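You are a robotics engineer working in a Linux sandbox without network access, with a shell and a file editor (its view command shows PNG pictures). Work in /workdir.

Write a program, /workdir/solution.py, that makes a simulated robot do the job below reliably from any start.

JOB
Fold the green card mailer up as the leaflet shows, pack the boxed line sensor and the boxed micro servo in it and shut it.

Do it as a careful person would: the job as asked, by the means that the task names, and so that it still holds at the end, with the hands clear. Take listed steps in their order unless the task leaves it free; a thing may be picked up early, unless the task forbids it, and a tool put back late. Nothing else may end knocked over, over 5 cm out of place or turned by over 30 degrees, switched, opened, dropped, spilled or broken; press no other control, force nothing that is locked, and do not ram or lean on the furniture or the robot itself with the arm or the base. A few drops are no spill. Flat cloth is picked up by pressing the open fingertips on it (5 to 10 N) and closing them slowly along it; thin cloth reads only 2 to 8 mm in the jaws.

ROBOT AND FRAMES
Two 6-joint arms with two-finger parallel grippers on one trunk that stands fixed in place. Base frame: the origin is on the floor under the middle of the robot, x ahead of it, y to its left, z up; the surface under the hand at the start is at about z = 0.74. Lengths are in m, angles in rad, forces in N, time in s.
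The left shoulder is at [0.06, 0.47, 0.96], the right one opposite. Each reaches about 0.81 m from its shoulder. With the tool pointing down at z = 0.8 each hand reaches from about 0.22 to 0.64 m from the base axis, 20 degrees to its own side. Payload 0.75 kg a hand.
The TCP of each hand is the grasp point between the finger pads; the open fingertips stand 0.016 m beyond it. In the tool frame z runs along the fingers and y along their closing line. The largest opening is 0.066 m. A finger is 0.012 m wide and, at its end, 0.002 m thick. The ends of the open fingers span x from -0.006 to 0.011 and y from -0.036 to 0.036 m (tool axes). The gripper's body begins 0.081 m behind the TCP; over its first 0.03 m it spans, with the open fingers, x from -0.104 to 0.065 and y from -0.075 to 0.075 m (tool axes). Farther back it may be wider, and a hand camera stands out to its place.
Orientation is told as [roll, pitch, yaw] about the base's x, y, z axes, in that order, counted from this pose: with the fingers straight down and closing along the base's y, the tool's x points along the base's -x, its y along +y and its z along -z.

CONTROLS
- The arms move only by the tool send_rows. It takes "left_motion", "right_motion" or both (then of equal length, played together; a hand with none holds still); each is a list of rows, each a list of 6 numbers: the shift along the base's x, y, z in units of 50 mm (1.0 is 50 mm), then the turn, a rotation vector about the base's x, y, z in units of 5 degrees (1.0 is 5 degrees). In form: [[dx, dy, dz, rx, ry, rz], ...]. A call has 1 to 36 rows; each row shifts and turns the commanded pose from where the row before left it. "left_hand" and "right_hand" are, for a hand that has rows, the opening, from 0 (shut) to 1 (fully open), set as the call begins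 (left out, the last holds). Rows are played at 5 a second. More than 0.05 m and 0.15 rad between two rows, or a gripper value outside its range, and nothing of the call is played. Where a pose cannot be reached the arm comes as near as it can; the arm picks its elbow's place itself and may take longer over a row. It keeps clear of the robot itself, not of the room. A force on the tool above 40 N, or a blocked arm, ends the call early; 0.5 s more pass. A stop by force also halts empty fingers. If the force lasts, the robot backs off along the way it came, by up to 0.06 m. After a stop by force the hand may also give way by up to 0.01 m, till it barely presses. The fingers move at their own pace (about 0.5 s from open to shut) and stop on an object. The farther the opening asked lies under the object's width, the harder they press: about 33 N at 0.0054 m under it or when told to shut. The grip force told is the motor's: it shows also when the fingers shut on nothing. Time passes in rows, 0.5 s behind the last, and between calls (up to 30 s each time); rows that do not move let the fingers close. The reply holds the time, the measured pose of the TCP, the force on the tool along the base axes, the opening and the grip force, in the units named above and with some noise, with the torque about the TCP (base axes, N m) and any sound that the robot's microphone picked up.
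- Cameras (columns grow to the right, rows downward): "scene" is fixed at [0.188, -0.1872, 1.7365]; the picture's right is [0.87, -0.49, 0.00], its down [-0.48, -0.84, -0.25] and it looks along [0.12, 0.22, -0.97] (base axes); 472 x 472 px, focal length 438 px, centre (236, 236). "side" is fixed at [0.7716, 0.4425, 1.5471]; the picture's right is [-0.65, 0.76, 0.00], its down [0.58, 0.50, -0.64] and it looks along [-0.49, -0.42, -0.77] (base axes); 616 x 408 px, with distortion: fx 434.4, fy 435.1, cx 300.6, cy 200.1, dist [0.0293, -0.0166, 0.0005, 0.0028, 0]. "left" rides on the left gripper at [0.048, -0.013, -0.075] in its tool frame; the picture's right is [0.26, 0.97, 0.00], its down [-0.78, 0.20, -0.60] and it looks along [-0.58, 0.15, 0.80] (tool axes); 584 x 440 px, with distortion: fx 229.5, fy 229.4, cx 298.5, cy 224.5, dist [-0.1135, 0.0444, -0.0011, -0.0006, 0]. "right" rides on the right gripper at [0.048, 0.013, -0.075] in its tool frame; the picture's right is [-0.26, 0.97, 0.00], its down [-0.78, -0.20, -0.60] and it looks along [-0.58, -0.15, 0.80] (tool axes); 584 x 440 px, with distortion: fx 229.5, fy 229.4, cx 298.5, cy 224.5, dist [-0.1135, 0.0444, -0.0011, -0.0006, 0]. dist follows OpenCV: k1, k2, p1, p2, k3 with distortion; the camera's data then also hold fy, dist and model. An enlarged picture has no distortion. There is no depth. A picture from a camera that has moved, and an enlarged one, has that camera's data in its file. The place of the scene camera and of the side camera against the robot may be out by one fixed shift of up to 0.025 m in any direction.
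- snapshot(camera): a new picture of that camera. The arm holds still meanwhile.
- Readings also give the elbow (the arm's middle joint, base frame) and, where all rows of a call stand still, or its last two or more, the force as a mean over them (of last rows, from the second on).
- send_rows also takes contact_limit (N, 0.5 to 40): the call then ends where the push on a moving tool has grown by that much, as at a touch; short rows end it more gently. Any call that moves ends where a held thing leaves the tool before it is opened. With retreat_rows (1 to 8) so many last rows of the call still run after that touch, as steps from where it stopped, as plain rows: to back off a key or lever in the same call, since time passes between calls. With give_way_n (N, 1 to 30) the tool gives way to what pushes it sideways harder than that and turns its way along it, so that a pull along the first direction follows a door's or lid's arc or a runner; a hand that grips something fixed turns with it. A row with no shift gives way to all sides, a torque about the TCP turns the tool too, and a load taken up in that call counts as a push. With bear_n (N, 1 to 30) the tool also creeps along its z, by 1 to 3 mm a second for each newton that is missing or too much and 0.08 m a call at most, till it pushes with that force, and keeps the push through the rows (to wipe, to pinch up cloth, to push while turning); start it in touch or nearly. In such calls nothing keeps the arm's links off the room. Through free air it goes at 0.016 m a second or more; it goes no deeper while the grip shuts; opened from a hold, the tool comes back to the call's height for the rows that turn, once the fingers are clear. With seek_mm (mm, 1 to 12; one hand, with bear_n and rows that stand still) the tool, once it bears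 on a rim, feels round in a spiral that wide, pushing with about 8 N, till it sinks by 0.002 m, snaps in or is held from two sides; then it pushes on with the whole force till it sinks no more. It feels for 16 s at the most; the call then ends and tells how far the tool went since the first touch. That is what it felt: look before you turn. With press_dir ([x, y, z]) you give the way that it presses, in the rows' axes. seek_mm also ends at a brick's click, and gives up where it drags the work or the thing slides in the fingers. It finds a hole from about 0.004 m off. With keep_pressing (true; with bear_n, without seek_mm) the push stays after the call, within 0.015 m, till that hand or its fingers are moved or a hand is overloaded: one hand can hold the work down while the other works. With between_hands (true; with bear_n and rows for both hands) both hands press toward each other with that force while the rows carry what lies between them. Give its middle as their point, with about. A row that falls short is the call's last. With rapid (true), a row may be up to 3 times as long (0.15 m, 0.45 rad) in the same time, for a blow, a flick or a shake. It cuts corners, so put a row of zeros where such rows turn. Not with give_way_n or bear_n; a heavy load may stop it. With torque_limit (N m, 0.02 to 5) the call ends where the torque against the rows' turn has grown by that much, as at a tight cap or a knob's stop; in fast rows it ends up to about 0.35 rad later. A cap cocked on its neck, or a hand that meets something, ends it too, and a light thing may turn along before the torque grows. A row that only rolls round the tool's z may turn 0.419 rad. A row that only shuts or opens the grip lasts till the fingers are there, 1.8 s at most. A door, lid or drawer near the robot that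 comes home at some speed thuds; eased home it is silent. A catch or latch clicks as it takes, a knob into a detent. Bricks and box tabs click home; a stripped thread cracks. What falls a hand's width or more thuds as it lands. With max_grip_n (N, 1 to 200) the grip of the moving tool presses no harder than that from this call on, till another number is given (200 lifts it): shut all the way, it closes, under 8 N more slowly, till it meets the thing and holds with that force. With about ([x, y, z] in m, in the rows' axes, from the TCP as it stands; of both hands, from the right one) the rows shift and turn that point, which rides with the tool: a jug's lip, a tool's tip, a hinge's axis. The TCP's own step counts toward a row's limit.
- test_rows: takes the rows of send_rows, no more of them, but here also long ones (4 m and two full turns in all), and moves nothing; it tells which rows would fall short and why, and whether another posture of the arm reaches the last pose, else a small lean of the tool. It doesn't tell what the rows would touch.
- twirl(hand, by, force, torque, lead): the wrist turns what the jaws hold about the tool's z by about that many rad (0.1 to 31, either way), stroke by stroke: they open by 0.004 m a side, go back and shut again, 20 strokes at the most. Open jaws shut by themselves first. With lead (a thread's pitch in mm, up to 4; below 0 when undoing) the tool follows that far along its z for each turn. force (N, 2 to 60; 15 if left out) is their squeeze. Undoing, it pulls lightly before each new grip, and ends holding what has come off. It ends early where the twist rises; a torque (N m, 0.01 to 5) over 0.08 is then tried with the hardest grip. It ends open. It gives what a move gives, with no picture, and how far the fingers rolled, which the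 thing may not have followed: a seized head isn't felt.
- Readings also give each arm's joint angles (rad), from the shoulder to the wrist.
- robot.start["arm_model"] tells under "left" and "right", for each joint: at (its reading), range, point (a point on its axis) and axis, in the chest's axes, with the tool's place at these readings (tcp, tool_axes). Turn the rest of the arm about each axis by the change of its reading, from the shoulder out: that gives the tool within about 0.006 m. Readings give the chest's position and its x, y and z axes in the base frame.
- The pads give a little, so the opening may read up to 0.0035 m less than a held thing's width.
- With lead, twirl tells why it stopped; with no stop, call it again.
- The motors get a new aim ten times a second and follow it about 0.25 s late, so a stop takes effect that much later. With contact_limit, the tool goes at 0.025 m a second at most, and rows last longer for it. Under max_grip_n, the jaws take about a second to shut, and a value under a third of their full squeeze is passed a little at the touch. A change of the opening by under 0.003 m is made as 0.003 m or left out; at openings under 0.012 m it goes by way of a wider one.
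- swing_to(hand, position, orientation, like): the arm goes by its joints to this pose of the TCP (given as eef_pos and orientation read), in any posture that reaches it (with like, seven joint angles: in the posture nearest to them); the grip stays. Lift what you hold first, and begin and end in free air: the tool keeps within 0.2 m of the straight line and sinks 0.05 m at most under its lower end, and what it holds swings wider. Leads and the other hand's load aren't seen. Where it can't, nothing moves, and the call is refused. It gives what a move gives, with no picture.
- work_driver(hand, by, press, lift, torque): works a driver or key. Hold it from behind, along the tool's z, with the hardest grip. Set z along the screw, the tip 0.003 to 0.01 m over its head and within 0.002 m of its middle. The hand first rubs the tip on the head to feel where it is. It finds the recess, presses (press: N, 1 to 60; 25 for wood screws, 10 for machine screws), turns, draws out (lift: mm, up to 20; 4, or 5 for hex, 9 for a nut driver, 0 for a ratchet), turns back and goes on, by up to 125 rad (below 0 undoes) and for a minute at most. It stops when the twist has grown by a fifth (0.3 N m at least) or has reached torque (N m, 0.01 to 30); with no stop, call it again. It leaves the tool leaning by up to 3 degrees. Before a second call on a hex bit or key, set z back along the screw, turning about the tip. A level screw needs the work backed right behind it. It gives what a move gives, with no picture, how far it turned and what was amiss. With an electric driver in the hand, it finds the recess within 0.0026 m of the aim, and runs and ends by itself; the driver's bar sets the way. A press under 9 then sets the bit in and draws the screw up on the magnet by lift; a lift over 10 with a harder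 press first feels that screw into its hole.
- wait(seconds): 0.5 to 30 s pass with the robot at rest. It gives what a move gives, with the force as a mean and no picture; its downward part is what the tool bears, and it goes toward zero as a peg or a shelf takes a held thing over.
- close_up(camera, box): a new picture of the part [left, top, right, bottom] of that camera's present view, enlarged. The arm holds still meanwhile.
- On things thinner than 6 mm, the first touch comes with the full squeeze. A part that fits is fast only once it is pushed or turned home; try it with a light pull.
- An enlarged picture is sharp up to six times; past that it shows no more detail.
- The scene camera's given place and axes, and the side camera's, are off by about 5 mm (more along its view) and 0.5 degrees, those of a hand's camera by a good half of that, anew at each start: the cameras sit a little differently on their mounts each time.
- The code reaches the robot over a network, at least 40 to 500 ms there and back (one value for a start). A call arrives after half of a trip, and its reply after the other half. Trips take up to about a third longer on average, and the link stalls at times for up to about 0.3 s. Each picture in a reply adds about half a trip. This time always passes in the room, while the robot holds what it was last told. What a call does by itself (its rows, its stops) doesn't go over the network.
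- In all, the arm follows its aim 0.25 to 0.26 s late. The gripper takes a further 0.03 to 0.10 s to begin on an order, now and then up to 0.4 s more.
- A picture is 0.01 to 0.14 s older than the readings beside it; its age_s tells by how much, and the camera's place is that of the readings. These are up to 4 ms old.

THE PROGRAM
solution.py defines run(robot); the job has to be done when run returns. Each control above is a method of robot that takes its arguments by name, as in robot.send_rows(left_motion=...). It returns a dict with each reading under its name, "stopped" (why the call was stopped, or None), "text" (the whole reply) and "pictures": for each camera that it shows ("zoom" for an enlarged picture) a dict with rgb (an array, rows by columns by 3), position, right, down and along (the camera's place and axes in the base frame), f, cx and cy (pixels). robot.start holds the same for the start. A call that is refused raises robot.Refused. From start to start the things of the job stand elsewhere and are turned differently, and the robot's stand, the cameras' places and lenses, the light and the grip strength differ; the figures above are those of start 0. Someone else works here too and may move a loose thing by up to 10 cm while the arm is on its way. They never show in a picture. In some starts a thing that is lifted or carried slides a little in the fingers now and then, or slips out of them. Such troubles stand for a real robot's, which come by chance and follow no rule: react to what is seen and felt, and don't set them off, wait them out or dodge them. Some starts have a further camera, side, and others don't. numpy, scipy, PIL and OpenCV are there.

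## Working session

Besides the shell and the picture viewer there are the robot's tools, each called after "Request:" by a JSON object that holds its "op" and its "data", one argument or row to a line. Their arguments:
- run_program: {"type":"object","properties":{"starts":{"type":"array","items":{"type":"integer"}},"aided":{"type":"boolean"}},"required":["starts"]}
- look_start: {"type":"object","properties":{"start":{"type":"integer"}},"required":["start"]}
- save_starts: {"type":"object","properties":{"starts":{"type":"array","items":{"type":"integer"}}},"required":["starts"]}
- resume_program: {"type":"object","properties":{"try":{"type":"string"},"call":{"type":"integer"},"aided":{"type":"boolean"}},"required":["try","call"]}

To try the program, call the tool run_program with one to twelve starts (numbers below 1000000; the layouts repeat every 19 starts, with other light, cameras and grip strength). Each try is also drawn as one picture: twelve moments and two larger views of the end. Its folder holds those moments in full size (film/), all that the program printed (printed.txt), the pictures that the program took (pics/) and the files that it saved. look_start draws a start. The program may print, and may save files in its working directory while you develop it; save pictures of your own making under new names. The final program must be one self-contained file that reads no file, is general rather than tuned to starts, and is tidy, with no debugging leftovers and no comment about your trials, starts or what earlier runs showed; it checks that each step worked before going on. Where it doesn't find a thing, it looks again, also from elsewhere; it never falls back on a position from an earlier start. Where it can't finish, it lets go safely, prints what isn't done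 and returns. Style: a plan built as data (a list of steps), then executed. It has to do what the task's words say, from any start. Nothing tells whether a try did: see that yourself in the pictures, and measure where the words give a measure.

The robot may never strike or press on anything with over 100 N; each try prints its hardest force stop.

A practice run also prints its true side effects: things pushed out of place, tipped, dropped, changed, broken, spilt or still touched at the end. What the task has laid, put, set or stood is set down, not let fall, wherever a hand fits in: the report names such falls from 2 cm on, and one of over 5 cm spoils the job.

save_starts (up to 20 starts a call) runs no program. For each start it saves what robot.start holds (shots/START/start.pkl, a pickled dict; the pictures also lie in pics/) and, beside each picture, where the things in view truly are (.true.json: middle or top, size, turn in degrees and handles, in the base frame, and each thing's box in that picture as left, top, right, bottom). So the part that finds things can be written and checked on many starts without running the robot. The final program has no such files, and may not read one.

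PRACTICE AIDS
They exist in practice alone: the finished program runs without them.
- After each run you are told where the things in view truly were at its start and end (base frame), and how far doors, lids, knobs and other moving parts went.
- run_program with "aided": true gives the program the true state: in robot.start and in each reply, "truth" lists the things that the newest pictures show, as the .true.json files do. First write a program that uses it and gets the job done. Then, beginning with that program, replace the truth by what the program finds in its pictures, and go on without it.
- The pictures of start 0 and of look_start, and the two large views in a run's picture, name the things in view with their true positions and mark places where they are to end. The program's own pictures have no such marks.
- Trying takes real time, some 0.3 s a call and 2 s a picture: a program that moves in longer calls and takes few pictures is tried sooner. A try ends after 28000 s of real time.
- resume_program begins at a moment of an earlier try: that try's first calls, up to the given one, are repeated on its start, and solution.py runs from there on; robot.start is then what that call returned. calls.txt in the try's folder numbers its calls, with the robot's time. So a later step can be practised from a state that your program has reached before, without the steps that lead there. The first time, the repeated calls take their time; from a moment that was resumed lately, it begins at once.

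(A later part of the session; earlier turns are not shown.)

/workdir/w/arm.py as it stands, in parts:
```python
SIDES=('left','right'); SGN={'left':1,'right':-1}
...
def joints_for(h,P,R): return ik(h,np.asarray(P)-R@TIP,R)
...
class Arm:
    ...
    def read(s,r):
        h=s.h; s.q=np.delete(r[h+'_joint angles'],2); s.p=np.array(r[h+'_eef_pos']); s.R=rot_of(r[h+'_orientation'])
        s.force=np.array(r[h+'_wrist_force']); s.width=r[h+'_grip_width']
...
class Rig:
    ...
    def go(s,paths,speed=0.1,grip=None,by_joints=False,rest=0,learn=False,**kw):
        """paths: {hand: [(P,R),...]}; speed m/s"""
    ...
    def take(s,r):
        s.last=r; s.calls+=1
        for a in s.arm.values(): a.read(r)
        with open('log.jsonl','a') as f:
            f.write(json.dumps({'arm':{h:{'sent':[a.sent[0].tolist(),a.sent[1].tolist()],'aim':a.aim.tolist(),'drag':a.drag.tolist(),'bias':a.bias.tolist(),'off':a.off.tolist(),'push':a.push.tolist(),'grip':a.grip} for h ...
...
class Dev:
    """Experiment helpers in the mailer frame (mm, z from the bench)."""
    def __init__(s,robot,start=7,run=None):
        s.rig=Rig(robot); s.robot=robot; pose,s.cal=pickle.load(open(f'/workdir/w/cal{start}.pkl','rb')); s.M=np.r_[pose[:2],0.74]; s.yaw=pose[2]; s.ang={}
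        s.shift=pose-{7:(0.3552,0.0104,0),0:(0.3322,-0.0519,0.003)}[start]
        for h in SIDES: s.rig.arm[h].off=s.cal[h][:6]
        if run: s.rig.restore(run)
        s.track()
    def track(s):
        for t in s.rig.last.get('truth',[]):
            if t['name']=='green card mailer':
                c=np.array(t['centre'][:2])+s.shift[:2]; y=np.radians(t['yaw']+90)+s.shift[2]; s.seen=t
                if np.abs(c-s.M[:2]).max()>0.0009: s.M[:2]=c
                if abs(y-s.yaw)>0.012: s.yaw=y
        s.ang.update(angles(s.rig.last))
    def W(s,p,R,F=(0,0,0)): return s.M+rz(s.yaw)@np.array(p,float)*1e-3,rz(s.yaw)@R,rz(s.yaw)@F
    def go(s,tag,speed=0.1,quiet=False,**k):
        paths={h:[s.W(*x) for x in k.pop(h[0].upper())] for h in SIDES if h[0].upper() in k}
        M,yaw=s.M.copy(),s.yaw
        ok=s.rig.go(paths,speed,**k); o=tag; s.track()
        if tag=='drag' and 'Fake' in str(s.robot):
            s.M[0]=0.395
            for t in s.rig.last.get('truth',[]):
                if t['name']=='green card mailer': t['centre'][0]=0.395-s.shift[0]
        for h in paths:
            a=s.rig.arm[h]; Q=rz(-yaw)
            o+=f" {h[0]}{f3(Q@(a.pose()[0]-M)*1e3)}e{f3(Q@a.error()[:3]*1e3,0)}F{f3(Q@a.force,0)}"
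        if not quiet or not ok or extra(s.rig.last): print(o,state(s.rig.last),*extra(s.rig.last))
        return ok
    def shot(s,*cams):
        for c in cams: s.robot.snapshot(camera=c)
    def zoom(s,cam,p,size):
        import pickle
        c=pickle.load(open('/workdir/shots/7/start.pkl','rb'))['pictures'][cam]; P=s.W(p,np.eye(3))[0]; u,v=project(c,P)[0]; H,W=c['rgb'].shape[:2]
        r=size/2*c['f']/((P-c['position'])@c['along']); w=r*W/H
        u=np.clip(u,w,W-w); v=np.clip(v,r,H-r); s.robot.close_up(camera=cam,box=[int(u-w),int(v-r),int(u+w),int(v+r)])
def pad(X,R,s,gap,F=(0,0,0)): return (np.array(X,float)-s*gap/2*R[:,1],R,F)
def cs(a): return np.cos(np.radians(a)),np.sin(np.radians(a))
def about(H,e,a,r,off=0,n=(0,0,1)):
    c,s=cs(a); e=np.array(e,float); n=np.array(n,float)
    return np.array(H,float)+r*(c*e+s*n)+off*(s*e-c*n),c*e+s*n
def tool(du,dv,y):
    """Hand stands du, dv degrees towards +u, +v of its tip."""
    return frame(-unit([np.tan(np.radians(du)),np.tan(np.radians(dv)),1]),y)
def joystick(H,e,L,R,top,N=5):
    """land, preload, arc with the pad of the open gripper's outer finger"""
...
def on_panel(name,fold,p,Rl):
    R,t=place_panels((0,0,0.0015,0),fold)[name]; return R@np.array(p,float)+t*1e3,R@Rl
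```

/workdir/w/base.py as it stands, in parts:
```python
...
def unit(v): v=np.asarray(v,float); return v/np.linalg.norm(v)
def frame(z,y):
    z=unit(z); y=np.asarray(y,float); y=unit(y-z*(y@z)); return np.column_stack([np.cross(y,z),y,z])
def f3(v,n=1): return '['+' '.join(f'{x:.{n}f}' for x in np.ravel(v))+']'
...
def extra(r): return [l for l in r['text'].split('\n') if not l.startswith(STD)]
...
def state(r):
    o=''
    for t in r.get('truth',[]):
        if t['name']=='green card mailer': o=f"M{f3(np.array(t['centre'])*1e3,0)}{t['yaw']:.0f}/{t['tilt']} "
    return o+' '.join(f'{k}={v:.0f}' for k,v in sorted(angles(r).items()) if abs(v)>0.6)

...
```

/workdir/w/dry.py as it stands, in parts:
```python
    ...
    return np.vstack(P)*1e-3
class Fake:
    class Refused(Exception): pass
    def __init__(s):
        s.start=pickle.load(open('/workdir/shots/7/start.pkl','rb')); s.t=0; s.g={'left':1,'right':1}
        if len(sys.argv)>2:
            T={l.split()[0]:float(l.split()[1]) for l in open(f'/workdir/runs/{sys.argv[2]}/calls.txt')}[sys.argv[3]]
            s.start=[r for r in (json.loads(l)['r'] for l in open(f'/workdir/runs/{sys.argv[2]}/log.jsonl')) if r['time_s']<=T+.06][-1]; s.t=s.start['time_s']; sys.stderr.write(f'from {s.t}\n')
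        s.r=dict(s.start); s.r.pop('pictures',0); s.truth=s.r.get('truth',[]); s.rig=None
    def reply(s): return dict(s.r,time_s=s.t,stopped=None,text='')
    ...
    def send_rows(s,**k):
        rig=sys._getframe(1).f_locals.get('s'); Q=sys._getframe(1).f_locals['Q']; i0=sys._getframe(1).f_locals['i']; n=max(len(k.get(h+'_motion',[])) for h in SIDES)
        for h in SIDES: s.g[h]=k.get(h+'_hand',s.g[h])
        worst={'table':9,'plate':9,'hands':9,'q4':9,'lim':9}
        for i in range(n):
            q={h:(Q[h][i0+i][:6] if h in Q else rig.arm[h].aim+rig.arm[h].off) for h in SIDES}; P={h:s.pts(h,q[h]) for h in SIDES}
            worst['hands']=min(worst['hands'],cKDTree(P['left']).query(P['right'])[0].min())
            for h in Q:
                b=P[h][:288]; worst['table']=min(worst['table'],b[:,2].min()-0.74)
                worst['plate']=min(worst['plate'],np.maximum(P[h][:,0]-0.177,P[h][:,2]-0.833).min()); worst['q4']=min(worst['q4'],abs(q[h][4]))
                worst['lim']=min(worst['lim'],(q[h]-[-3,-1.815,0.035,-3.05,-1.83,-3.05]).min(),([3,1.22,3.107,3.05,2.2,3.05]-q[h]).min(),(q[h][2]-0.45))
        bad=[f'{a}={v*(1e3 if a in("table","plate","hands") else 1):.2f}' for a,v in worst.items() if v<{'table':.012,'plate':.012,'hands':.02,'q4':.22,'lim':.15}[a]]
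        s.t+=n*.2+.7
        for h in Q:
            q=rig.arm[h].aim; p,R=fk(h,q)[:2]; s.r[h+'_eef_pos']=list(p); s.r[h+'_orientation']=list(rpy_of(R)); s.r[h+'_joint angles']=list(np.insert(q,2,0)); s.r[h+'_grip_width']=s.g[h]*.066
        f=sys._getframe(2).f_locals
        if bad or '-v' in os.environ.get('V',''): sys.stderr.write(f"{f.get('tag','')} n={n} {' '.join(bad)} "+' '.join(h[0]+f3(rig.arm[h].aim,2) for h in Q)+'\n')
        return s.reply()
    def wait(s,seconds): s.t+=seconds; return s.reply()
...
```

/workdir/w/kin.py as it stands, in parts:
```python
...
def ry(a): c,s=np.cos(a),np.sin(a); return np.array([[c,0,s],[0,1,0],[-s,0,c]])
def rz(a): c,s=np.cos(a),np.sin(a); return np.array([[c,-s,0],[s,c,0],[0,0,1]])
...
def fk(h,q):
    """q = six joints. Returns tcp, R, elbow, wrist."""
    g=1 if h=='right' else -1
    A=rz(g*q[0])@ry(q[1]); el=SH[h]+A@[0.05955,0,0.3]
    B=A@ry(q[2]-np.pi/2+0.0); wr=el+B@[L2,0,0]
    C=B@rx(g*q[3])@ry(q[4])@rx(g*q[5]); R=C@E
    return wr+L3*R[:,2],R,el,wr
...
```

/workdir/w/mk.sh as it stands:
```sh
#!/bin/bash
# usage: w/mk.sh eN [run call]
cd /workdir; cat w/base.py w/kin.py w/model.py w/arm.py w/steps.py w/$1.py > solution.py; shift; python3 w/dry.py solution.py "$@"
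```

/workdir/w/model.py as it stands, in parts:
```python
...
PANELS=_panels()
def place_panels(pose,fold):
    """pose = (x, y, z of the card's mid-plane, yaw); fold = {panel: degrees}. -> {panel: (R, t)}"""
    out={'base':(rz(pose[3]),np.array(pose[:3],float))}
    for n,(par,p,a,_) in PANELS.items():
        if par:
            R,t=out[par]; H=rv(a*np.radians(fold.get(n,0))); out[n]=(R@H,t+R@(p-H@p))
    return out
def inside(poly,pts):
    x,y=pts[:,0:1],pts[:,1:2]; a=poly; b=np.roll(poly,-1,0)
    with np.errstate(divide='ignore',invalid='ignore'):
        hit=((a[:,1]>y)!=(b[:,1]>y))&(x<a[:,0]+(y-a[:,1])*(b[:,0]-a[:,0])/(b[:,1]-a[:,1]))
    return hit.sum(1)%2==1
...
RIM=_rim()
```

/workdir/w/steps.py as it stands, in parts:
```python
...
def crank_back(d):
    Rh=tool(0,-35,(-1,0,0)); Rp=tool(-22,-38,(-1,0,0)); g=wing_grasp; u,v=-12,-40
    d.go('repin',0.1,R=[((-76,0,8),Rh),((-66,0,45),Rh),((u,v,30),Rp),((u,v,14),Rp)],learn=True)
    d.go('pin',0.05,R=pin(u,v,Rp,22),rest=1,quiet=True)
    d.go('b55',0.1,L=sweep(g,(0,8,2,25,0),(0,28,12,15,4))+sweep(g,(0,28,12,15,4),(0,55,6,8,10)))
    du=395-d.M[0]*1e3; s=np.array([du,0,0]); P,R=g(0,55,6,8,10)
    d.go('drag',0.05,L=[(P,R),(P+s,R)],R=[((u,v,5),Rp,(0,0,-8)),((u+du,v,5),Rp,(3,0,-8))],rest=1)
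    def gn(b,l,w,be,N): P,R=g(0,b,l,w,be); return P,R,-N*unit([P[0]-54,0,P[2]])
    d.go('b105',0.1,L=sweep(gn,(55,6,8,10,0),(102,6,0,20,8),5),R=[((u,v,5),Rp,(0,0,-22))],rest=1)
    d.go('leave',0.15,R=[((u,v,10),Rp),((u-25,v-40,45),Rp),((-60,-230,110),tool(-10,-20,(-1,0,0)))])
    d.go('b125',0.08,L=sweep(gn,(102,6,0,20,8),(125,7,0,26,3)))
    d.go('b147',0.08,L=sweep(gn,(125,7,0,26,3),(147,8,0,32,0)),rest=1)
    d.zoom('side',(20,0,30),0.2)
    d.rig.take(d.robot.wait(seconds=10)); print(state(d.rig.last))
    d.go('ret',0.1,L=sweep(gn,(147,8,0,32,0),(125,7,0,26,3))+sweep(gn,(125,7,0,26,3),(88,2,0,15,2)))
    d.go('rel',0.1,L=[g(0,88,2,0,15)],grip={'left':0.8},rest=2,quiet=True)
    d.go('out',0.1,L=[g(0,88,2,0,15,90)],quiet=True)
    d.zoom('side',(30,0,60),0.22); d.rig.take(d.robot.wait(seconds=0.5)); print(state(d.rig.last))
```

```bash
cd /workdir; cat > w/q.py <<'E'
exec(open('/workdir/w/base.py').read()+open('/workdir/w/kin.py').read()+open('/workdir/w/model.py').read()+open('/workdir/w/arm.py').read())
def Q(h,p,R,x0=0.395):
    q=joints_for(h,np.array([x0,0,0.74])+np.array(p)*1e-3,R); return 'none' if q is None else f3(q,2)
E
python3 -c "
exec(open('w/q.py').read())
for du,dv in[(-35,-10),(-35,-20),(-30,-15),(-10,-38),(-5,-40),(-25,-20),(-38,0)]:
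  for y in[(-1,0,0),(0,1,0),(-1,1,0)]:
    print(du,dv,y,Q('right',(-12,-40,5),tool(du,dv,y),.335),Q('right',(-12,-40,5),tool(du,dv,y)))
"
```

```text
-35 -10 (-1, 0, 0) [1.23 0.69 1.77 -1.08 0.59 0.62] [1.11 0.74 1.65 -1.03 0.55 0.44]
-35 -10 (0, 1, 0) [1.23 0.68 1.78 -1.09 0.58 2.09] [1.10 0.73 1.66 -1.03 0.54 1.91]
-35 -10 (-1, 1, 0) [1.23 0.69 1.77 -1.08 0.58 1.43] [1.10 0.74 1.66 -1.02 0.54 1.25]
-35 -20 (-1, 0, 0) [1.20 0.65 1.89 -1.42 0.43 1.03] [1.07 0.70 1.77 -1.34 0.36 0.82]
-35 -20 (0, 1, 0) [1.19 0.64 1.90 -1.44 0.42 2.41] [1.06 0.70 1.78 -1.35 0.35 2.20]
-35 -20 (-1, 1, 0) [1.19 0.65 1.89 -1.43 0.42 1.77] [1.06 0.70 1.78 -1.34 0.36 1.56]
-30 -15 (-1, 0, 0) [1.18 0.65 1.82 -1.03 0.44 0.59] [1.06 0.71 1.69 -0.90 0.41 0.34]
-30 -15 (0, 1, 0) [1.17 0.65 1.83 -1.04 0.43 2.02] [1.05 0.70 1.70 -0.91 0.40 1.77]
-30 -15 (-1, 1, 0) [1.17 0.65 1.82 -1.03 0.44 1.35] [1.05 0.71 1.70 -0.90 0.41 1.10]
-10 -38 (-1, 0, 0) [0.91 0.62 1.97 1.82 0.28 -2.35] [0.80 0.69 1.79 1.40 0.34 -2.02]
-10 -38 (0, 1, 0) [0.90 0.62 1.96 1.82 0.28 -0.90] [0.79 0.70 1.79 1.41 0.34 -0.56]
-10 -38 (-1, 1, 0) [0.91 0.62 1.96 1.81 0.28 -1.71] [0.79 0.70 1.79 1.40 0.34 -1.38]
-5 -40 (-1, 0, 0) [0.87 0.64 1.95 1.70 0.37 -2.26] [0.76 0.71 1.76 1.37 0.44 -2.00]
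-5 -40 (0, 1, 0) [0.86 0.64 1.94 1.69 0.38 -0.76] [0.75 0.72 1.76 1.37 0.45 -0.50]
-5 -40 (-1, 1, 0) [0.86 0.64 1.94 1.69 0.38 -1.62] [0.76 0.72 1.76 1.36 0.44 -1.37]
-25 -20 (-1, 0, 0) [1.12 0.62 1.86 -0.94 0.28 0.49] [1.00 0.68 1.73 -0.66 0.28 0.10]
-25 -20 (0, 1, 0) [1.11 0.62 1.87 -0.95 0.28 1.91] [0.99 0.68 1.73 -0.65 0.27 1.51]
-25 -20 (-1, 1, 0) [1.12 0.62 1.86 -0.94 0.28 1.21] [0.99 0.68 1.73 -0.65 0.28 0.81]
-38 0 (-1, 0, 0) [1.28 0.76 1.64 -0.97 0.79 0.44] [1.16 0.81 1.53 -0.96 0.76 0.30]
-38 0 (0, 1, 0) [1.27 0.75 1.65 -0.98 0.79 2.00] [1.15 0.80 1.54 -0.97 0.75 1.87]
-38 0 (-1, 1, 0) [1.27 0.76 1.64 -0.97 0.79 1.33] [1.15 0.81 1.53 -0.96 0.76 1.20]
```

```bash
cd /workdir; sed -i "s/Rp=tool(-22,-38,(-1,0,0)); g=wing_grasp; u,v=-12,-40/Rp=tool(-5,-40,(-1,0.8,0)); g=wing_grasp; u,v=-18,-40/; s/((-60,-230,110),tool(-10,-20,(-1,0,0)))/((-60,-230,110),tool(0,-20,(-1,0.8,0)))/" w/steps.py; w/mk.sh e13
```

```text
sim time 73f0 n=11 table=11.08 l[0.37 0.94 1.48 1.50 0.94 2.26]
```

Request:
{"op": "run_program", "data": {
  "starts": [7],
  "aided": true
}}

```text
start 7: the program ran to its end; ended at 83 s after 34 calls; force stops 0; side effects: post box left dust is still touched; picture: runs/023_start7/film.png
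truly, at the start (base frame, m): green card mailer middle [0.355, 0.01, 0.741], turned -90.0 degrees; boxed line sensor middle [0.456, -0.285, 0.748], turned -122.0 degrees; green card mailer inside top [0.359, 0.01, 0.743], turned -90.0 degrees; boxed micro servo middle [0.414, 0.328, 0.748], turned -103.0 degrees; green card mailer left outer wall middle [0.355, 0.133, 0.741], turned to -0.0 degrees (shut 90.0, open 0.0); green card mailer left wall top middle [0.355, 0.166, 0.741], turned to 0.0 degrees (shut 90.0, open 0.0); green card mailer left front ear middle [0.273, 0.124, 0.741], turned to -0.0 degrees (shut 90.0, open 0.0); green card mailer left inner wall middle [0.355, 0.199, 0.741], turned to 0.0 degrees (shut 90.0, open 0.0); green card mailer left back ear middle [0.437, 0.124, 0.741], turned to 0.0 degrees (shut 90.0, open 0.0); green card mailer right wall top middle [0.355, -0.145, 0.741], turned to 0.0 degrees (shut 90.0, open 0.0); green card mailer right outer wall middle [0.355, -0.113, 0.741], turned to -0.0 degrees (shut 90.0, open 0.0); green card mailer right inner wall middle [0.355, -0.178, 0.741], turned to 0.0 degrees (shut 90.0, open 0.0); green card mailer right front ear middle [0.273, -0.103, 0.741], turned to -0.0 degrees (shut 90.0, open 0.0); green card mailer front wall middle [0.272, 0.01, 0.741], turned to 0.0 degrees (shut 90.0, open 0.0); green card mailer right back ear middle [0.438, -0.103, 0.741], turned to 0.0 degrees (shut 90.0, open 0.0); green card mailer back wall middle [0.439, 0.01, 0.741], turned to -0.0 degrees (shut 90.0, open 0.0)
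truly, at the end (base frame, m): green card mailer middle [0.328, -0.142, 0.749], turned -34.0 degrees; boxed line sensor middle [0.444, -0.321, 0.748], turned -121.0 degrees; green card mailer inside top [0.33, -0.139, 0.751], turned -34.0 degrees; boxed micro servo middle [0.414, 0.328, 0.748], turned -103.0 degrees; green card mailer left lid wing middle [0.28, -0.028, 0.842], turned to -6.1 degrees (shut 90.0, open 0.0); green card mailer left back ear middle [0.275, -0.018, 0.776], turned to 0.1 degrees (shut 90.0, open 0.0); green card mailer lid middle [0.366, -0.086, 0.84], turned to 82.0 degrees (shut 90.0, open 0.0); green card mailer tuck flap middle [0.341, -0.123, 0.905], turned to -1.2 degrees (shut 90.0, open 0.0); green card mailer front wall middle [0.283, -0.211, 0.743], turned to 11.7 degrees (shut 90.0, open 0.0); green card mailer left outer wall middle [0.226, -0.074, 0.749], turned to 0.0 degrees (shut 90.0, open 0.0); green card mailer left wall top middle [0.199, -0.056, 0.749], turned to 0.1 degrees (shut 90.0, open 0.0); green card mailer back wall middle [0.37, -0.08, 0.777], turned to 34.2 degrees (shut 90.0, open 0.0); green card mailer right front ear middle [0.378, -0.273, 0.743], turned to 0.2 degrees (shut 90.0, open 0.0); green card mailer left inner wall middle [0.172, -0.038, 0.75], turned to 0.1 degrees (shut 90.0, open 0.0); green card mailer right lid wing middle [0.452, -0.144, 0.841], turned to -1.1 degrees (shut 90.0, open 0.0); green card mailer right outer wall middle [0.431, -0.211, 0.749], turned to 0.1 degrees (shut 90.0, open 0.0)
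truly, parts that move: green card mailer left outer wall turns from 90 (shut) to 0 (open) degrees: -0 at the start, -0 to 2.5 on the way, 0 at the end; green card mailer left wall top turns from 90 (shut) to 0 (open) degrees: 0 at the start, 0 to 0.1 on the way, 0.1 at the end; green card mailer left front ear turns from 90 (shut) to 0 (open) degrees: -0 at the start, -0 to 0.1 on the way, 0.1 at the end; green card mailer left inner wall turns from 90 (shut) to 0 (open) degrees: 0 at the start, 0 to 0.1 on the way, 0.1 at the end; green card mailer left back ear turns from 90 (shut) to 0 (open) degrees: 0 at the start, 0 to 0.1 on the way, 0.1 at the end; green card mailer right wall top turns from 90 (shut) to 0 (open) degrees: 0 at the start, 0 to 0 on the way, -0 at the end; green card mailer right outer wall turns from 90 (shut) to 0 (open) degrees: -0 at the start, -0 to 2.9 on the way, 0.1 at the end; green card mailer right inner wall turns from 90 (shut) to 0 (open) degrees: 0 at the start, 0 to 0 on the way, 0 at the end
load l[175.5 98.0 8.6]e[-2 -2 1]F[2 17 8] r[175.5 -48.5 4.7]e[1 -4 -0]F[7 -4 24] M[355 10 742]-90/0 
arc l[176.2 74.7 50.7]e[-1 11 -7]F[-8 13 12] M[355 10 742]-90/0 Llidwing=59
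in l[190.1 116.5 23.5]e[10 10 9]F[-7 6 13] r[-77.0 1.8 5.9]e[-1 2 1]F[2 5 19] M[354 11 741]-90/0 Llidwing=28
0.002
f25 l[147.9 119.6 128.5]e[10 11 -3]F[8 -1 -3] M[351 11 759]-90/19 Llidwing=19 Louter=2 Router=2 back=12 front=19 lid=8
f68 l[23.7 118.7 224.5]e[14 9 -1]F[7 -2 -2] M[332 11 785]-90/54 Llidwing=16 Louter=2 Router=3 back=26 front=53 lid=1
f0 l[200.3 127.0 41.6]e[24 20 9]F[5 2 4] M[352 13 741]-88/0 Llidwing=26 Louter=1 Router=1 back=7 lid=4
repin r[-16.8 -42.4 14.5]e[1 -2 0]F[0 -0 1] M[332 4 742]-89/0 Llidwing=26 back=6 front=10 lid=3
b55 l[131.9 119.4 109.7]e[15 10 -1]F[5 2 -4] M[331 3 741]-90/0 Llidwing=12 back=40 front=10 lid=19
drag l[188.1 116.4 111.3]e[6 7 1]F[-2 1 3] r[44.2 -38.6 6.2]e[-3 1 1]F[-9 -0 14] M[382 8 741]-94/0 Llidwing=14 back=41 front=12 lid=18
b105 l[44.5 124.8 124.9]e[23 15 2]F[8 -2 5] r[-8.6 -45.3 6.4]e[9 -5 1]F[3 1 17] M[374 7 741]-90/0 Llidwing=4 back=60 front=12 lid=44
leave r[-58.6 -228.9 108.4]e[1 1 -2]F[3 2 -2] M[368 5 741]-88/0 back=52 lid=56 tuckflap=-2
b125 l[-12.6 118.3 100.8]e[12 8 1]F[2 0 4] M[334 -5 741]-78/0 Llidwing=-2 back=48 lid=85 tuckflap=-1
b147 l[-26.8 66.6 91.5]e[29 -43 30]F[-1 2 4] M[245 -64 742]-93/0 Llidwing=-8 lid=99 tuckflap=-1
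M[244 -64 741]-93/0 Llidwing=-9 lid=100 tuckflap=-1
ret l[77.4 247.9 81.9]e[21 138 -45]F[0 -1 -1] M[398 59 748]-34/7 Llidwing=-22 Rlidwing=-1 back=25 front=12 lid=119 tuckflap=-1 left hand out of reach, approached as far as the arm can: row 1 (row 1: joint 4 at its end (1 is at the shoulder); short by 0.015 m and 0.14 rad)
M[328 -142 749]-34/8 Llidwing=-6 Rlidwing=-1 back=34 front=12 lid=82 tuckflap=-1
```

View /workdir/runs/023_start7/film.png

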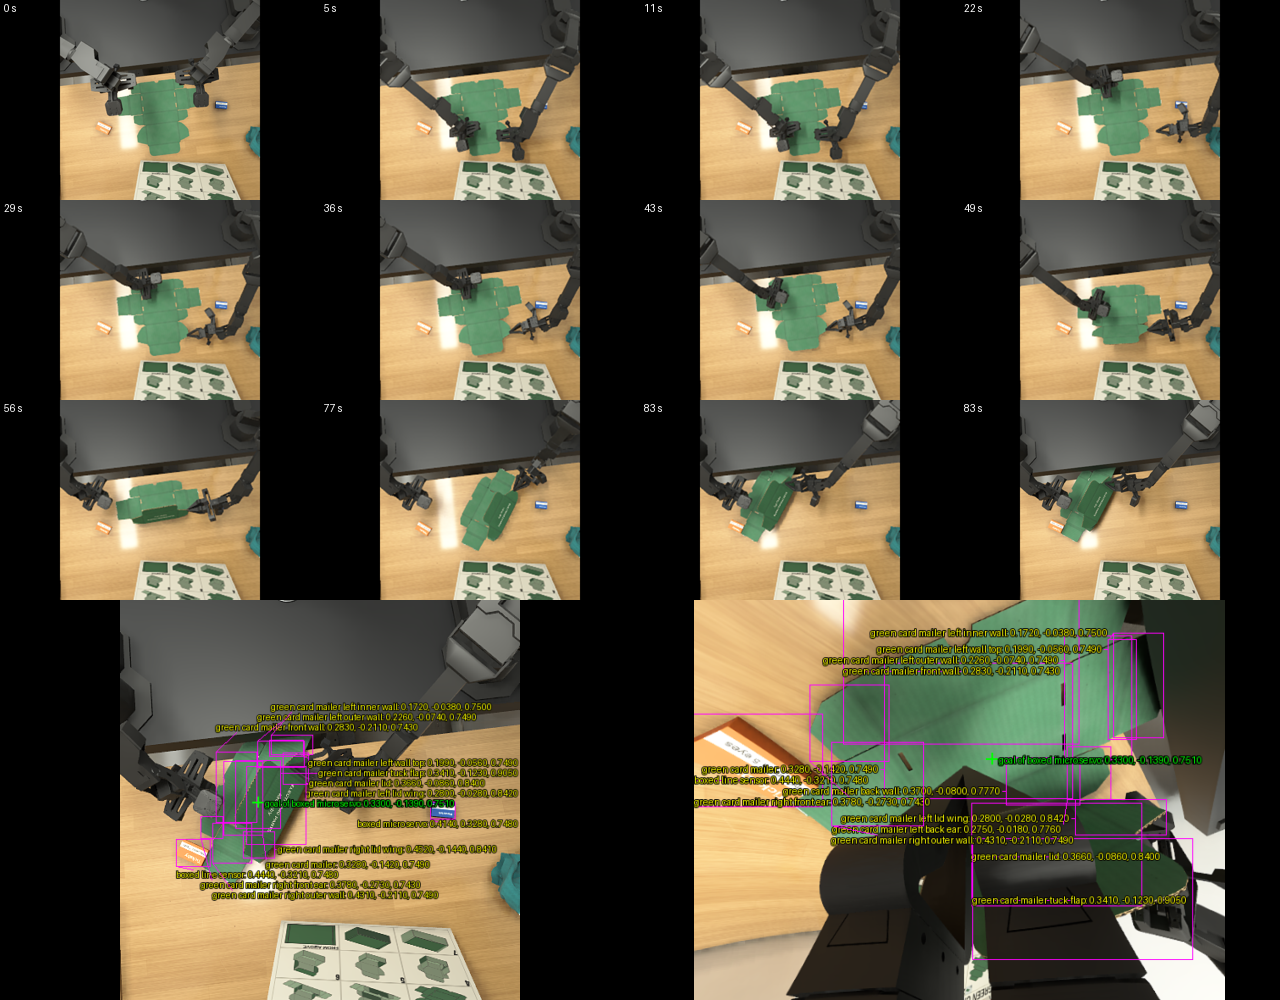

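```bash
cd /workdir; cat > w/lg.py <<'E'
import sys
exec(open('/workdir/w/q.py').read())
h=sys.argv[2]
for l in open(f'/workdir/runs/{sys.argv[1]}/log.jsonl'):
    d=json.loads(l); r=d['r']; a=d['arm'][h]
    if len(sys.argv)>3 and not float(sys.argv[3])<=r['time_s']<=float(sys.argv[4]): continue
    q=np.delete(r[h+'_joint angles'],2); b=np.array(a['bias'])
    print(r['time_s'],'dq',f3((q-a['aim'])*1e3,0),'bias',f3(b[:3]*1e3,0),f3(np.degrees(b[3:])),'p-sent',f3((np.array(r[h+'_eef_pos'])-a['sent'][0])*1e3,0),'F',f3(r[h+'_wrist_force'],0),*extra(r))
E
python3 w/lg.py 023_start7 left; cat runs/023_start7/calls.txt | cut -c1-50 | head -40 | tr '\n' ';'
```

```text
2.4 dq [-4 -23 42 7 -33 -9] bias [0 0 0] [0.0 0.0 0.0] p-sent [-6 2 -3] F [-6 3 1]
4.2 dq [-4 -1 -0 4 -13 -1] bias [-0 1 1] [-0.3 -0.2 0.1] p-sent [-1 1 2] F [-0 -0 1]
5.4 dq [-4 -7 15 7 -20 -4] bias [2 1 2] [-0.5 -0.5 0.3] p-sent [0 2 1] F [0 -2 2]
8.7 dq [-4 -6 12 6 -3 -8] bias [4 2 1] [-0.7 -0.7 0.5] p-sent [3 2 9] F [-6 4 11]
10.5 dq [8 -9 18 -10 -18 2] bias [4 2 1] [-0.7 -0.7 0.5] p-sent [38 61 -5] F [2 17 8]
13.1 dq [-9 -12 42 -13 -10 4] bias [4 2 1] [-0.7 -0.7 0.5] p-sent [17 28 7] F [-8 13 12]
16.2 dq [6 1 11 -0 -6 -1] bias [4 2 1] [-0.7 -0.7 0.5] p-sent [-5 1 -14] F [6 -4 -2]
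22.5 dq [14 1 -24 -64 5 59] bias [4 2 1] [-0.7 -0.7 0.5] p-sent [-6 -2 -10] F [4 -1 -2]
23.8 dq [9 -9 -6 -39 -4 41] bias [0 -0 -1] [0.2 -0.2 -0.2] p-sent [-6 2 0] F [-4 2 3]
27.1 dq [-23 -11 -19 -30 13 41] bias [-2 -1 -0] [0.8 0.1 -0.6] p-sent [5 12 8] F [-7 6 13]
28.9 dq [-23 -11 -19 -27 9 39] bias [-2 -1 -0] [0.8 0.1 -0.6] p-sent [6 12 7] F [-6 8 14]
31.4 dq [-20 -5 3 2 -29 -1] bias [-2 -1 -0] [0.8 0.1 -0.6] p-sent [7 12 -10] F [8 -1 -3]
33.3 dq [-21 -9 11 38 -27 -25] bias [-2 -1 -0] [0.8 0.1 -0.6] p-sent [13 8 -3] F [7 -2 -2]
36.3 dq [-45 -15 -11 1 -15 11] bias [-2 -1 -0] [0.8 0.1 -0.6] p-sent [16 16 9] F [5 2 4]
40.1 dq [-14 -8 -11 -20 -12 27] bias [-2 -1 -0] [0.8 0.1 -0.6] p-sent [1 3 4] F [0 0 2]
43.0 dq [-12 -8 -11 -20 -10 27] bias [-2 -1 -0] [0.8 0.1 -0.6] p-sent [0 3 4] F [1 -0 2]
45.4 dq [-21 -8 3 22 -32 6] bias [-2 -1 -0] [0.8 0.1 -0.6] p-sent [11 10 -7] F [5 2 -4]
48.8 dq [-11 -17 17 6 -27 7] bias [-2 -1 -0] [0.8 0.1 -0.6] p-sent [-1 4 2] F [-2 1 3]
52.0 dq [-30 -16 7 61 -52 -14] bias [-2 -1 -0] [0.8 0.1 -0.6] p-sent [14 3 11] F [8 -3 5]
56.0 dq [-24 -16 18 47 -57 -26] bias [-2 -1 -0] [0.8 0.1 -0.6] p-sent [8 4 7] F [2 1 4]
58.0 dq [-12 -8 11 54 -1 -23] bias [-2 -1 -0] [0.8 0.1 -0.6] p-sent [5 1 12] F [2 0 4]
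59.4 dq [-284 -66 -18 5894 -105 166] bias [-2 -1 -0] [0.8 0.1 -0.6] p-sent [20 -136 27] F [2 -2 2] left hand out of reach, approached as far as the arm can: row 3 (row 3: the arm would meet the robot's body; short by 0.017 m and 0.035 rad)
60.7 dq [-505 -203 -182 5081 -469 446] bias [-2 -1 -0] [0.8 0.1 -0.6] p-sent [18 -133 25] F [-1 2 4]
71.8 dq [-508 -200 -189 5071 -469 448] bias [-2 -1 -0] [0.8 0.1 -0.6] p-sent [19 -134 24] F [-1 1 3]
76.0 dq [-422 -47 164 45 59 137] bias [-2 -1 -0] [0.8 0.1 -0.6] p-sent [229 -3 16] F [2 -2 0] left hand out of reach, approached as far as the arm can: row 17 (row 17: joint 4 at its end (1 is at the shoulder); short by 0.01 m and 0.07 rad)
76.9 dq [96 -43 489 1060 137 -1221] bias [-2 -1 -0] [0.8 0.1 -0.6] p-sent [100 81 -14] F [0 -1 -1] left hand out of reach, approached as far as the arm can: row 1 (row 1: joint 4 at its end (1 is at the shoulder); short by 0.015 m and 0.14 rad)
78.0 dq [-154 78 58 6152 -19 -757] bias [-2 -1 -0] [0.8 0.1 -0.6] p-sent [24 -111 -19] F [-1 0 -2] left hand out of reach, approached as far as the arm can: row 1 (row 1: joint 4 at its end (1 is at the shoulder); short by 0.011 m and 0.105 rad)
79.6 dq [-437 76 -275 4919 -278 -512] bias [-2 -1 -0] [0.8 0.1 -0.6] p-sent [24 -116 -17] F [-2 1 1]
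81.5 dq [-625 124 -529 3545 -414 234] bias [-2 -1 -0] [0.8 0.1 -0.6] p-sent [29 -109 -19] F [-1 2 0]
83.1 dq [-625 126 -529 3549 -416 234] bias [-2 -1 -0] [0.8 0.1 -0.6] p-sent [29 -110 -18] F [-1 3 1]
1 2.4 s send_rows;2 4.2 s send_rows;3 5.4 s send_rows;4 5.6 s close_up;5 8.7 s send_rows;6 10.5 s send_rows;7 13.1 s send_rows;8 16.2 s send_rows;9 22.5 s send_rows;10 23.8 s send_rows;11 27.1 s send_rows;12 28.9 s send_rows;13 29.1 s close_up;14 31.4 s send_rows;15 33.3 s send_rows;16 36.3 s send_rows;17 40.1 s send_rows;18 43.0 s send_rows;19 45.4 s send_rows;20 48.8 s send_rows;21 52.0 s send_rows;22 56.0 s send_rows;23 58.0 s send_rows;24 59.4 s send_rows;25 60.7 s send_rows;26 61.0 s close_up;27 71.8 s wait;28 76.0 s send_rows;29 76.9 s send_rows;30 78.0 s send_rows;31 79.6 s send_rows;32 81.5 s send_rows;33 81.7 s close_up;34 83.1 s wait;
```

```bash
cd /workdir
python3 - <<'E'
s=open('w/dry.py').read()
s=s.replace("class Fake:",'''BOX={'rail':((-20,25),(-65,65),(-111,-81)),'body':((-28,28),(-25,25),(-260,-111)),'d405':((-104,-20),(-22,22),(-130,-81)),'pod':((25,65),(-28,28),(-100,-72))}
def panel_pts():
    out={}
    for n,(_,_,_,poly) in PANELS.items():
        g=np.array([(a,b,0) for a in np.arange(-.114,.28,.006) for b in np.arange(-.222,.222,.006)])
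        out[n]=np.vstack([g[inside(poly,g)],RIM[1][RIM[0]==n]])
    return out
PP=panel_pts()
def card_gap(h,q,g,d,fold):
    p,R=fk(h,q)[:2]; out={}
    for n,(Q,t) in place_panels((*d.M[:2],0.7415,d.yaw),fold).items():
        X=((PP[n]@Q.T+t-p)@R)*1e3
        for k,b in BOX.items():
            b=np.array(b); out[h[0]+k+'-'+n]=np.linalg.norm(np.maximum(0,np.maximum(b[:,0]-X,X-b[:,1])),axis=1).min()
        dd=15.6-X[:,2]; m=(dd>25)&(dd<100)
        if m.any():
            X=X[m]; dd=dd[m]; w=np.minimum(.38*dd,24); y=np.abs(X[:,1])-33.3*g
            out[h[0]+'finger-'+n]=np.maximum(np.abs(X[:,0]-3.6)-4.9-w,np.maximum(.115*dd-y,y-1.3-np.minimum(.34*dd,38))).min()
    return out
class Fake:''')
s=s.replace("        for i in range(n):\n","        f=sys._getframe(2).f_locals; d=f['s']; gaps={}; N=len(list(Q.values())[0])\n        for i in range(n):\n")
s=s.replace("            for h in Q:\n                b=P","""            if d.fold is not None:
                t=(i0+i+1)/N; fold={k:d.was.get(k,0)+(v-d.was.get(k,0))*t for k,v in d.fold.items()}
                for h in SIDES:
                    for k2,v in card_gap(h,q[h],s.g[h],d,fold).items(): gaps[k2]=min(gaps.get(k2,99),v)
            for h in Q:\n                b=P""")
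s=s.replace("        s.t+=n*.2+.7","        bad+=[f'{a}={v:.0f}' for a,v in gaps.items() if v<(3 if 'finger' in a else 8)]\n        s.t+=n*.2+.7")
open('w/dry.py','w').write(s)
s=open('w/arm.py').read()
s=s.replace("s.ang={}\n","s.ang={}; s.fold={}; s.was={}\n",1)
s=s.replace("def go(s,tag,speed=0.1,quiet=False,**k):\n","def go(s,tag,speed=0.1,quiet=False,fold={},**k):\n        if s.fold is not None: s.was=s.fold; s.fold={**s.fold,**fold}\n")
s=s.replace("    def shot(s","    def hold(s,t): s.rig.take(s.robot.wait(seconds=t)); s.track(); print('held',state(s.rig.last))\n    def shot(s")
open('w/arm.py','w').write(s)
E
cat > w/steps.py <<'E'
FAKE=lambda d:'Fake' in str(d.robot)
U,V,Z=np.eye(3)
def wing_grasp(f,b,l,w,be=0,r=28):
    P,R=on_panel('Lwing',{'back':b,'lid':l,'Lwing':w},(180,81.85+r,0),rz(np.radians(-be))@frame((0,-1,0),(0,0,1)))
    H=np.array([-54,0,1.5]); Q=ry(np.radians(-f)); return H+Q@(P-H),Q@R
def sweep(fn,a,b,n=4): return [fn(*(np.array(a)+(np.array(b)-np.array(a))*t)) for t in np.linspace(0,1,n+1)[1:]]
def pin(u,v,R,F,z=5): return [((u,v,z),R),((u,v,z),R,(0,0,-F))]
def wing_lift(d):
    Rh=tool(-25,-22,(0,1,0)); Rl=tool(0,14,(0,1,0)); H=(177,81.85,1.5); e=(0,1,0); N=10
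    land,load,arc=joystick(H,e,50.45,Rl,50,N)
    for a,n in((62,7),(75,4),(90,2),(105,0)):
        P,r=about(H,e,a,50.45-(10-n)*.6,1.2); arc.append(pad(P,Rl,1,66.6,-n*r))
    d.go('to',0.2,L=[(land[0][0]+[0,0,80],Rl)],R=[((174,-45,80),Rh)],by_joints=True,grip={'right':0,'left':1},quiet=True)
    d.go('to',0.1,L=[(land[0][0]+[0,0,8],Rl)],R=[((174,-45,18),Rh)],learn=True,rest=1,quiet=True)
    d.go('near',L=land[:1],R=[((174,-45,10),Rh)],learn=True,rest=1,quiet=True)
    d.zoom('scene',(170,70,0),0.12)
    d.go('land',0.03,L=land[1:],R=pin(174,-45,Rh,24),rest=1,quiet=True)
    d.go('load',0.02,L=load,R=[((174,-45,5),Rh,(0,N/2,-24))],rest=1,quiet=True)
    d.go('arc',0.04,L=arc,R=[((174,-45,5),Rh,(0,N/2,-24))]*5+[((174,-45,5),Rh,(0,0,-20))],rest=1,fold={'Lwing':100})
    d.go('off',0.1,L=[pad((177,100,60),Rl,1,66.6),pad((177,130,70),Rl,1,66.6),((177,140,80),Rl)],R=[((174,-45,8),Rh),((174,-45,50),Rh)],quiet=True,fold={'Lwing':48})
    return 48 if FAKE(d) else d.ang.get('Llidwing',0)
def break_front(d,w):
    Rh=tool(0,-35,(-1,0,0)); g=wing_grasp
    def gt(f,b,l,w,be,N,T): P,R=g(f,b,l,w,be); r=unit([P[0]+54,0,P[2]]); return P,R,N*r+T*np.cross(r,V)
    d.go('turn',0.2,L=[(g(0,0,0,w,0,90)[0]+[0,0,20],g(0,0,0,w)[1])],R=[((-76,0,45),Rh)],by_joints=True,grip={'left':0.4},quiet=True)
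    d.go('pre',0.15,L=[g(0,0,0,w,0,66)],R=[((-76,0,14),Rh)],learn=True,rest=1,quiet=True)
    d.go('in',0.06,L=[g(0,0,0,w)],R=pin(-76,0,Rh,22),rest=1)
    d.go('pinch',L=[g(0,0,0,w)],grip={'left':0},rest=3,quiet=True); print(d.rig.arm['left'].width)
    d.zoom('scene',(20,0,40),0.14); d.fold=None
    d.go('f25',0.1,L=sweep(gt,(0,0,0,w,0,0,0),(25,12,0,25,0,2,1)))
    d.go('f68',0.15,L=sweep(gt,(25,12,0,25,0,2,1),(70,10,0,15,0,3,1)),rest=2)
    d.go('f30',0.15,L=sweep(gt,(70,10,0,15,0,3,1),(30,8,0,25,0,0,0)))
    Rp=tool(-5,-40,(-1,0.8,0))
    d.go('f0',0.1,L=[g(30,8,0,25)]*2+sweep(g,(30,8,0,25),(0,8,0,30),3),R=[((-76,0,8),Rh),((-76,-15,50),Rh),((-60,-30,60),Rp),((-18,-40,50),Rp),((-18,-40,14),Rp)],rest=1)
    d.fold={'front':30,'back':8,'Lwing':30}
def crank_back(d):
    Rp=tool(-5,-40,(-1,0.8,0)); g=wing_grasp; u,v=-18,-40
    def gt(b,w,be,N,T): P,R=g(0,b,0,w,be); r=unit([P[0]-54,0,P[2]]); return P,R,N*r+T*np.cross(r,V)
    d.go('pin',0.05,R=pin(u,v,Rp,24),rest=1,quiet=True)
    d.go('b55',0.1,L=sweep(gt,(8,30,0,0,0),(28,25,4,3,1.5),2)+sweep(gt,(28,25,4,3,1.5),(55,18,10,3,1),3),fold={'back':55,'Lwing':18})
    d.go('b105',0.1,L=sweep(gt,(55,18,10,3,1),(102,10,20,2,1.2),5),rest=1,fold={'back':102,'Lwing':10})
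    d.hold(4)
    d.go('ret',0.12,L=sweep(gt,(102,10,20,2,1.2),(58,25,10,0,0)),fold={'back':58,'Lwing':25})
    d.go('rel',0.1,L=[g(0,58,0,25,10)],R=[((u,v,10),Rp)],grip={'left':0.5},rest=2,quiet=True)
def behind(b,r,v,ga,de,tw=0):
    """Closed fingers on the outside of the back wall's plane."""
    P,e=about((54.1,v,1.5),U,b,r,3); n=np.cross(V,e); c,s=cs(ga); c2,s2=cs(de)
    c3,s3=cs(b-tw); e=np.array([c3,0,s3]); n=np.cross(V,e)
    return P,frame(-(c2*(c*V+s*e)+s2*n),-n)
def push_back(d):
    Rp=tool(-5,-40,(-1,0.8,0)); Rs=tool(0,0,(0,1,0)); B=behind; g=wing_grasp
    d.go('out',0.15,L=[g(0,58,0,25,10,75),B(45,125,165,20,12,-8)],R=[((-18,-50,50),Rp),((-10,-170,60),tool(0,-15,(-1,0.8,0)))],quiet=True)
    d.go('over',0.15,L=[B(45,110,150,20,12,-8),B(45,105,55,20,12,-8)],R=[((0,-176,40),Rs),((0,-176,14),Rs)],grip={'left':0,'right':1},rest=1,learn=True)
    d.go('pin2',0.05,R=pin(0,-176,Rs,16),rest=1)
    d.go('p100',0.1,L=sweep(B,(45,105,55,20,12,-8),(105,105,40,45,12,10),5),fold={'back':100})
    d.go('p125',0.1,L=sweep(B,(105,105,40,45,12,10),(128,105,30,55,12,28),3),rest=1,fold={'back':124})
    d.go('p150',0.08,L=sweep(B,(128,105,30,55,12,28),(152,105,30,55,12,48),3),rest=1,fold={'back':147})
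    d.zoom('side',(0,0,30),0.2)
    d.hold(10)
    d.go('ret',0.12,L=sweep(B,(152,105,30,55,12,48),(105,105,40,45,12,10))+sweep(B,(105,105,40,45,12,10),(72,105,55,25,12,0),3)+[B(72,105,160,25,12,0)],fold={'back':88})
    d.zoom('side',(30,0,60),0.22); d.hold(0.5)
E
cat > w/e14.py <<'E'
def run(robot):
    d=Dev(robot); w=wing_lift(d)
    if w<25: return
    break_front(d,w); crank_back(d); push_back(d)
E
V=-v w/mk.sh e14
```

```text
sim time 84to n=8  l[0.60 0.88 0.91 0.14 1.19 0.58] r[0.77 0.80 1.19 -0.09 0.61 0.71]
to n=5  l[0.60 0.98 0.96 0.15 1.04 0.55] r[0.77 0.91 1.20 -0.09 0.48 0.72]
near n=2  l[0.60 0.99 0.96 0.16 1.03 0.54] r[0.77 0.93 1.20 -0.10 0.47 0.72]
land n=11  l[0.60 1.00 0.96 0.16 1.02 0.54] r[0.77 0.94 1.20 -0.10 0.46 0.72]
load n=5  l[0.61 1.01 0.95 0.16 1.02 0.55] r[0.77 0.94 1.20 -0.10 0.46 0.72]
arc n=13 lim=-0.00 l[0.69 1.18 0.46 0.12 1.32 0.71] r[0.77 0.94 1.20 -0.10 0.46 0.72]
off n=11 lim=0.06 l[0.54 0.81 1.09 0.16 1.10 0.50] r[0.77 0.85 1.20 -0.09 0.54 0.71]
turn n=27 lim=0.07 l[0.38 0.73 1.40 0.81 0.90 3.05] r[1.04 0.58 1.80 0.89 0.39 -1.36]
pre n=3 lim=0.09 l[0.41 0.82 1.37 0.85 0.84 3.01] r[1.04 0.65 1.79 1.05 0.35 -1.53]
in n=12 lim=0.10 l[0.46 0.90 1.30 0.87 0.80 3.02] r[1.04 0.68 1.79 1.10 0.34 -1.58]
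pinch n=4 lim=0.10 l[0.46 0.90 1.30 0.87 0.80 3.02]
f25 n=8  l[0.43 0.59 1.88 1.82 0.84 1.63]
f68 n=9  l[0.58 0.24 2.40 2.22 1.13 0.61]
f30 n=7  l[0.44 0.55 1.91 1.83 0.84 1.61]
f0 n=20  l[0.38 0.91 1.48 1.40 0.87 2.39] r[0.87 0.65 1.87 1.46 0.39 -1.53]
pin n=10  r[0.87 0.67 1.86 1.51 0.39 -1.58]
b55 n=7  l[0.41 0.66 1.87 1.75 0.96 1.31]
b105 n=8 rd405-lid=0 rd405-tuck=0 rrail-Rwing=1 rd405-Rwing=0 l[0.54 0.47 2.28 2.11 0.97 0.19]
ret n=7 rd405-lid=0 rd405-tuck=0 rrail-Rwing=6 rd405-Rwing=1 l[0.46 0.57 1.98 1.91 0.82 1.19]
rel n=10  l[0.46 0.57 1.98 1.91 0.82 1.19] r[0.87 0.66 1.86 1.48 0.39 -1.55]
out n=8 table=6.54 lim=0.14 l[0.21 1.08 1.20 1.26 1.58 1.63] r[0.75 0.39 1.94 0.26 0.67 -0.41]
over n=13 table=-7.60 lim=0.05 l[0.42 1.17 1.04 1.39 1.43 1.71] r[0.81 0.58 1.77 -0.06 0.80 0.81]
pin2 n=8  r[0.81 0.60 1.77 -0.06 0.78 0.81]
p100 n=8 table=6.65 lim=0.13 lfinger-lid=-7 lpod-tuck=0 lfinger-tuck=-7 lfinger-Lwing=-8 rrail-Rwing=8 l[0.68 0.56 1.69 0.98 0.78 1.44]
p125 n=4 lfinger-lid=-9 lrail-tuck=0 lpod-tuck=0 lfinger-tuck=-9 lfinger-Lwing=-9 rrail-Rwing=0 rfinger-Rwing=-12 l[0.83 0.51 1.77 0.75 0.60 1.70]
p150 n=4 lfinger-lid=-5 lrail-tuck=6 lfinger-Lwing=-2 rfinger-Rbear=3 rrail-Rwing=6 rfinger-Rwing=-8 l[0.90 0.51 1.90 0.91 0.41 1.52]
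ret n=13 rrail-Rwing=0 rfinger-Rwing=-11 l[0.26 0.80 1.59 1.18 1.36 1.25]
```

```bash
cd /workdir; python3 - <<'E'
s=open('w/steps.py').read()
s=s.replace("for a,n in((62,7),(75,4),(90,2),(105,0)):\n        P,r=about(H,e,a,50.45-(10-n)*.6,1.2); arc.append(pad(P,Rl,1,66.6,-n*r))",
"for a,n in((62,7),(75,4),(90,2),(102,0)):\n        P,r=about(H,e,a,50.45-(10-n)*.6,1.2); arc.append(pad(P,tool(-(10-n),14,V),1,66.6,-n*r))")
s=s.replace("    return 48 if FAKE(d) else d.ang.get('Llidwing',0)","    return 42 if FAKE(d) else min(44,d.ang.get('Llidwing',0))")
s=s.replace("Rp=tool(-5,-40,(-1,0.8,0))","Rp=tool(-28,-14,-U)")
s=s.replace("((-60,-30,60),Rp),((-18,-40,50),Rp)","((-50,-30,60),tool(-8,-8,-U)),((-18,-40,50),Rp)")
s=s.replace("Rs=tool(0,0,(0,1,0))","Rs=tool(0,-33,-U)").replace("((-10,-170,60),tool(0,-15,(-1,0.8,0)))","((-10,-170,60),tool(-5,-8,-U))").replace("(0,-176","(0,-182")
s=s.replace("B(45,125,165,20,12,-8)","B(46,130,165,22,12,0)").replace("B(45,110,150,20,12,-8),B(45,105,55,20,12,-8)","B(46,125,150,26,12,0),B(46,120,60,26,12,0)").replace("(45,105,55,20,12,-8)","(46,120,60,26,12,0)")
s=s.replace("(105,105,40,45,12,10)","(105,110,50,35,20,15)").replace("(128,105,30,55,12,28)","(128,105,45,45,15,35)").replace("(152,105,30,55,12,48)","(152,105,45,45,15,55)")
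open('w/steps.py','w').write(s)
E
w/mk.sh e14
```

```text
sim time 83out n=8 lim=0.11 l[0.21 1.11 1.13 1.26 1.64 1.79] r[0.84 0.39 1.92 -0.00 0.68 -0.77]
over n=10 lim=-0.01 l[0.41 1.23 0.85 1.31 1.53 1.98] r[0.58 0.50 2.10 1.14 0.53 -2.06]
p100 n=7 lim=0.08 lfinger-lid=-5 lfinger-Lwing=-4 l[0.58 0.68 1.61 1.11 1.08 1.30]
p125 n=4 lfinger-lid=-6 lfinger-Lwing=-6 l[0.70 0.56 1.79 1.05 0.80 1.37]
p150 n=4 lfinger-lid=-5 lfinger-Lwing=-5 l[0.77 0.57 1.92 1.22 0.66 1.15]
```

```bash
cd /workdir; sed -i 's/B(46,130,165,22,12,0)/B(48,125,165,24,12,0)/; s/46,125,150,26,12,0/48,120,150,28,12,0/; s/46,120,60,26,12,0/48,115,65,30,12,0/g' w/steps.py; w/mk.sh e14
```

```text
sim time 82out n=8 lim=0.14 l[0.22 1.08 1.16 1.22 1.62 1.76] r[0.84 0.39 1.92 -0.00 0.68 -0.77]
over n=10 lim=0.01 l[0.41 1.21 0.85 1.23 1.54 1.99] r[0.58 0.50 2.10 1.14 0.53 -2.06]
p100 n=6 lim=0.12 lfinger-lid=-5 lfinger-Lwing=-4 l[0.58 0.68 1.61 1.11 1.08 1.30]
p125 n=4 lfinger-lid=-6 lfinger-Lwing=-6 l[0.70 0.56 1.79 1.05 0.80 1.37]
p150 n=4 lfinger-lid=-5 lfinger-Lwing=-5 l[0.77 0.57 1.92 1.22 0.66 1.15]
```

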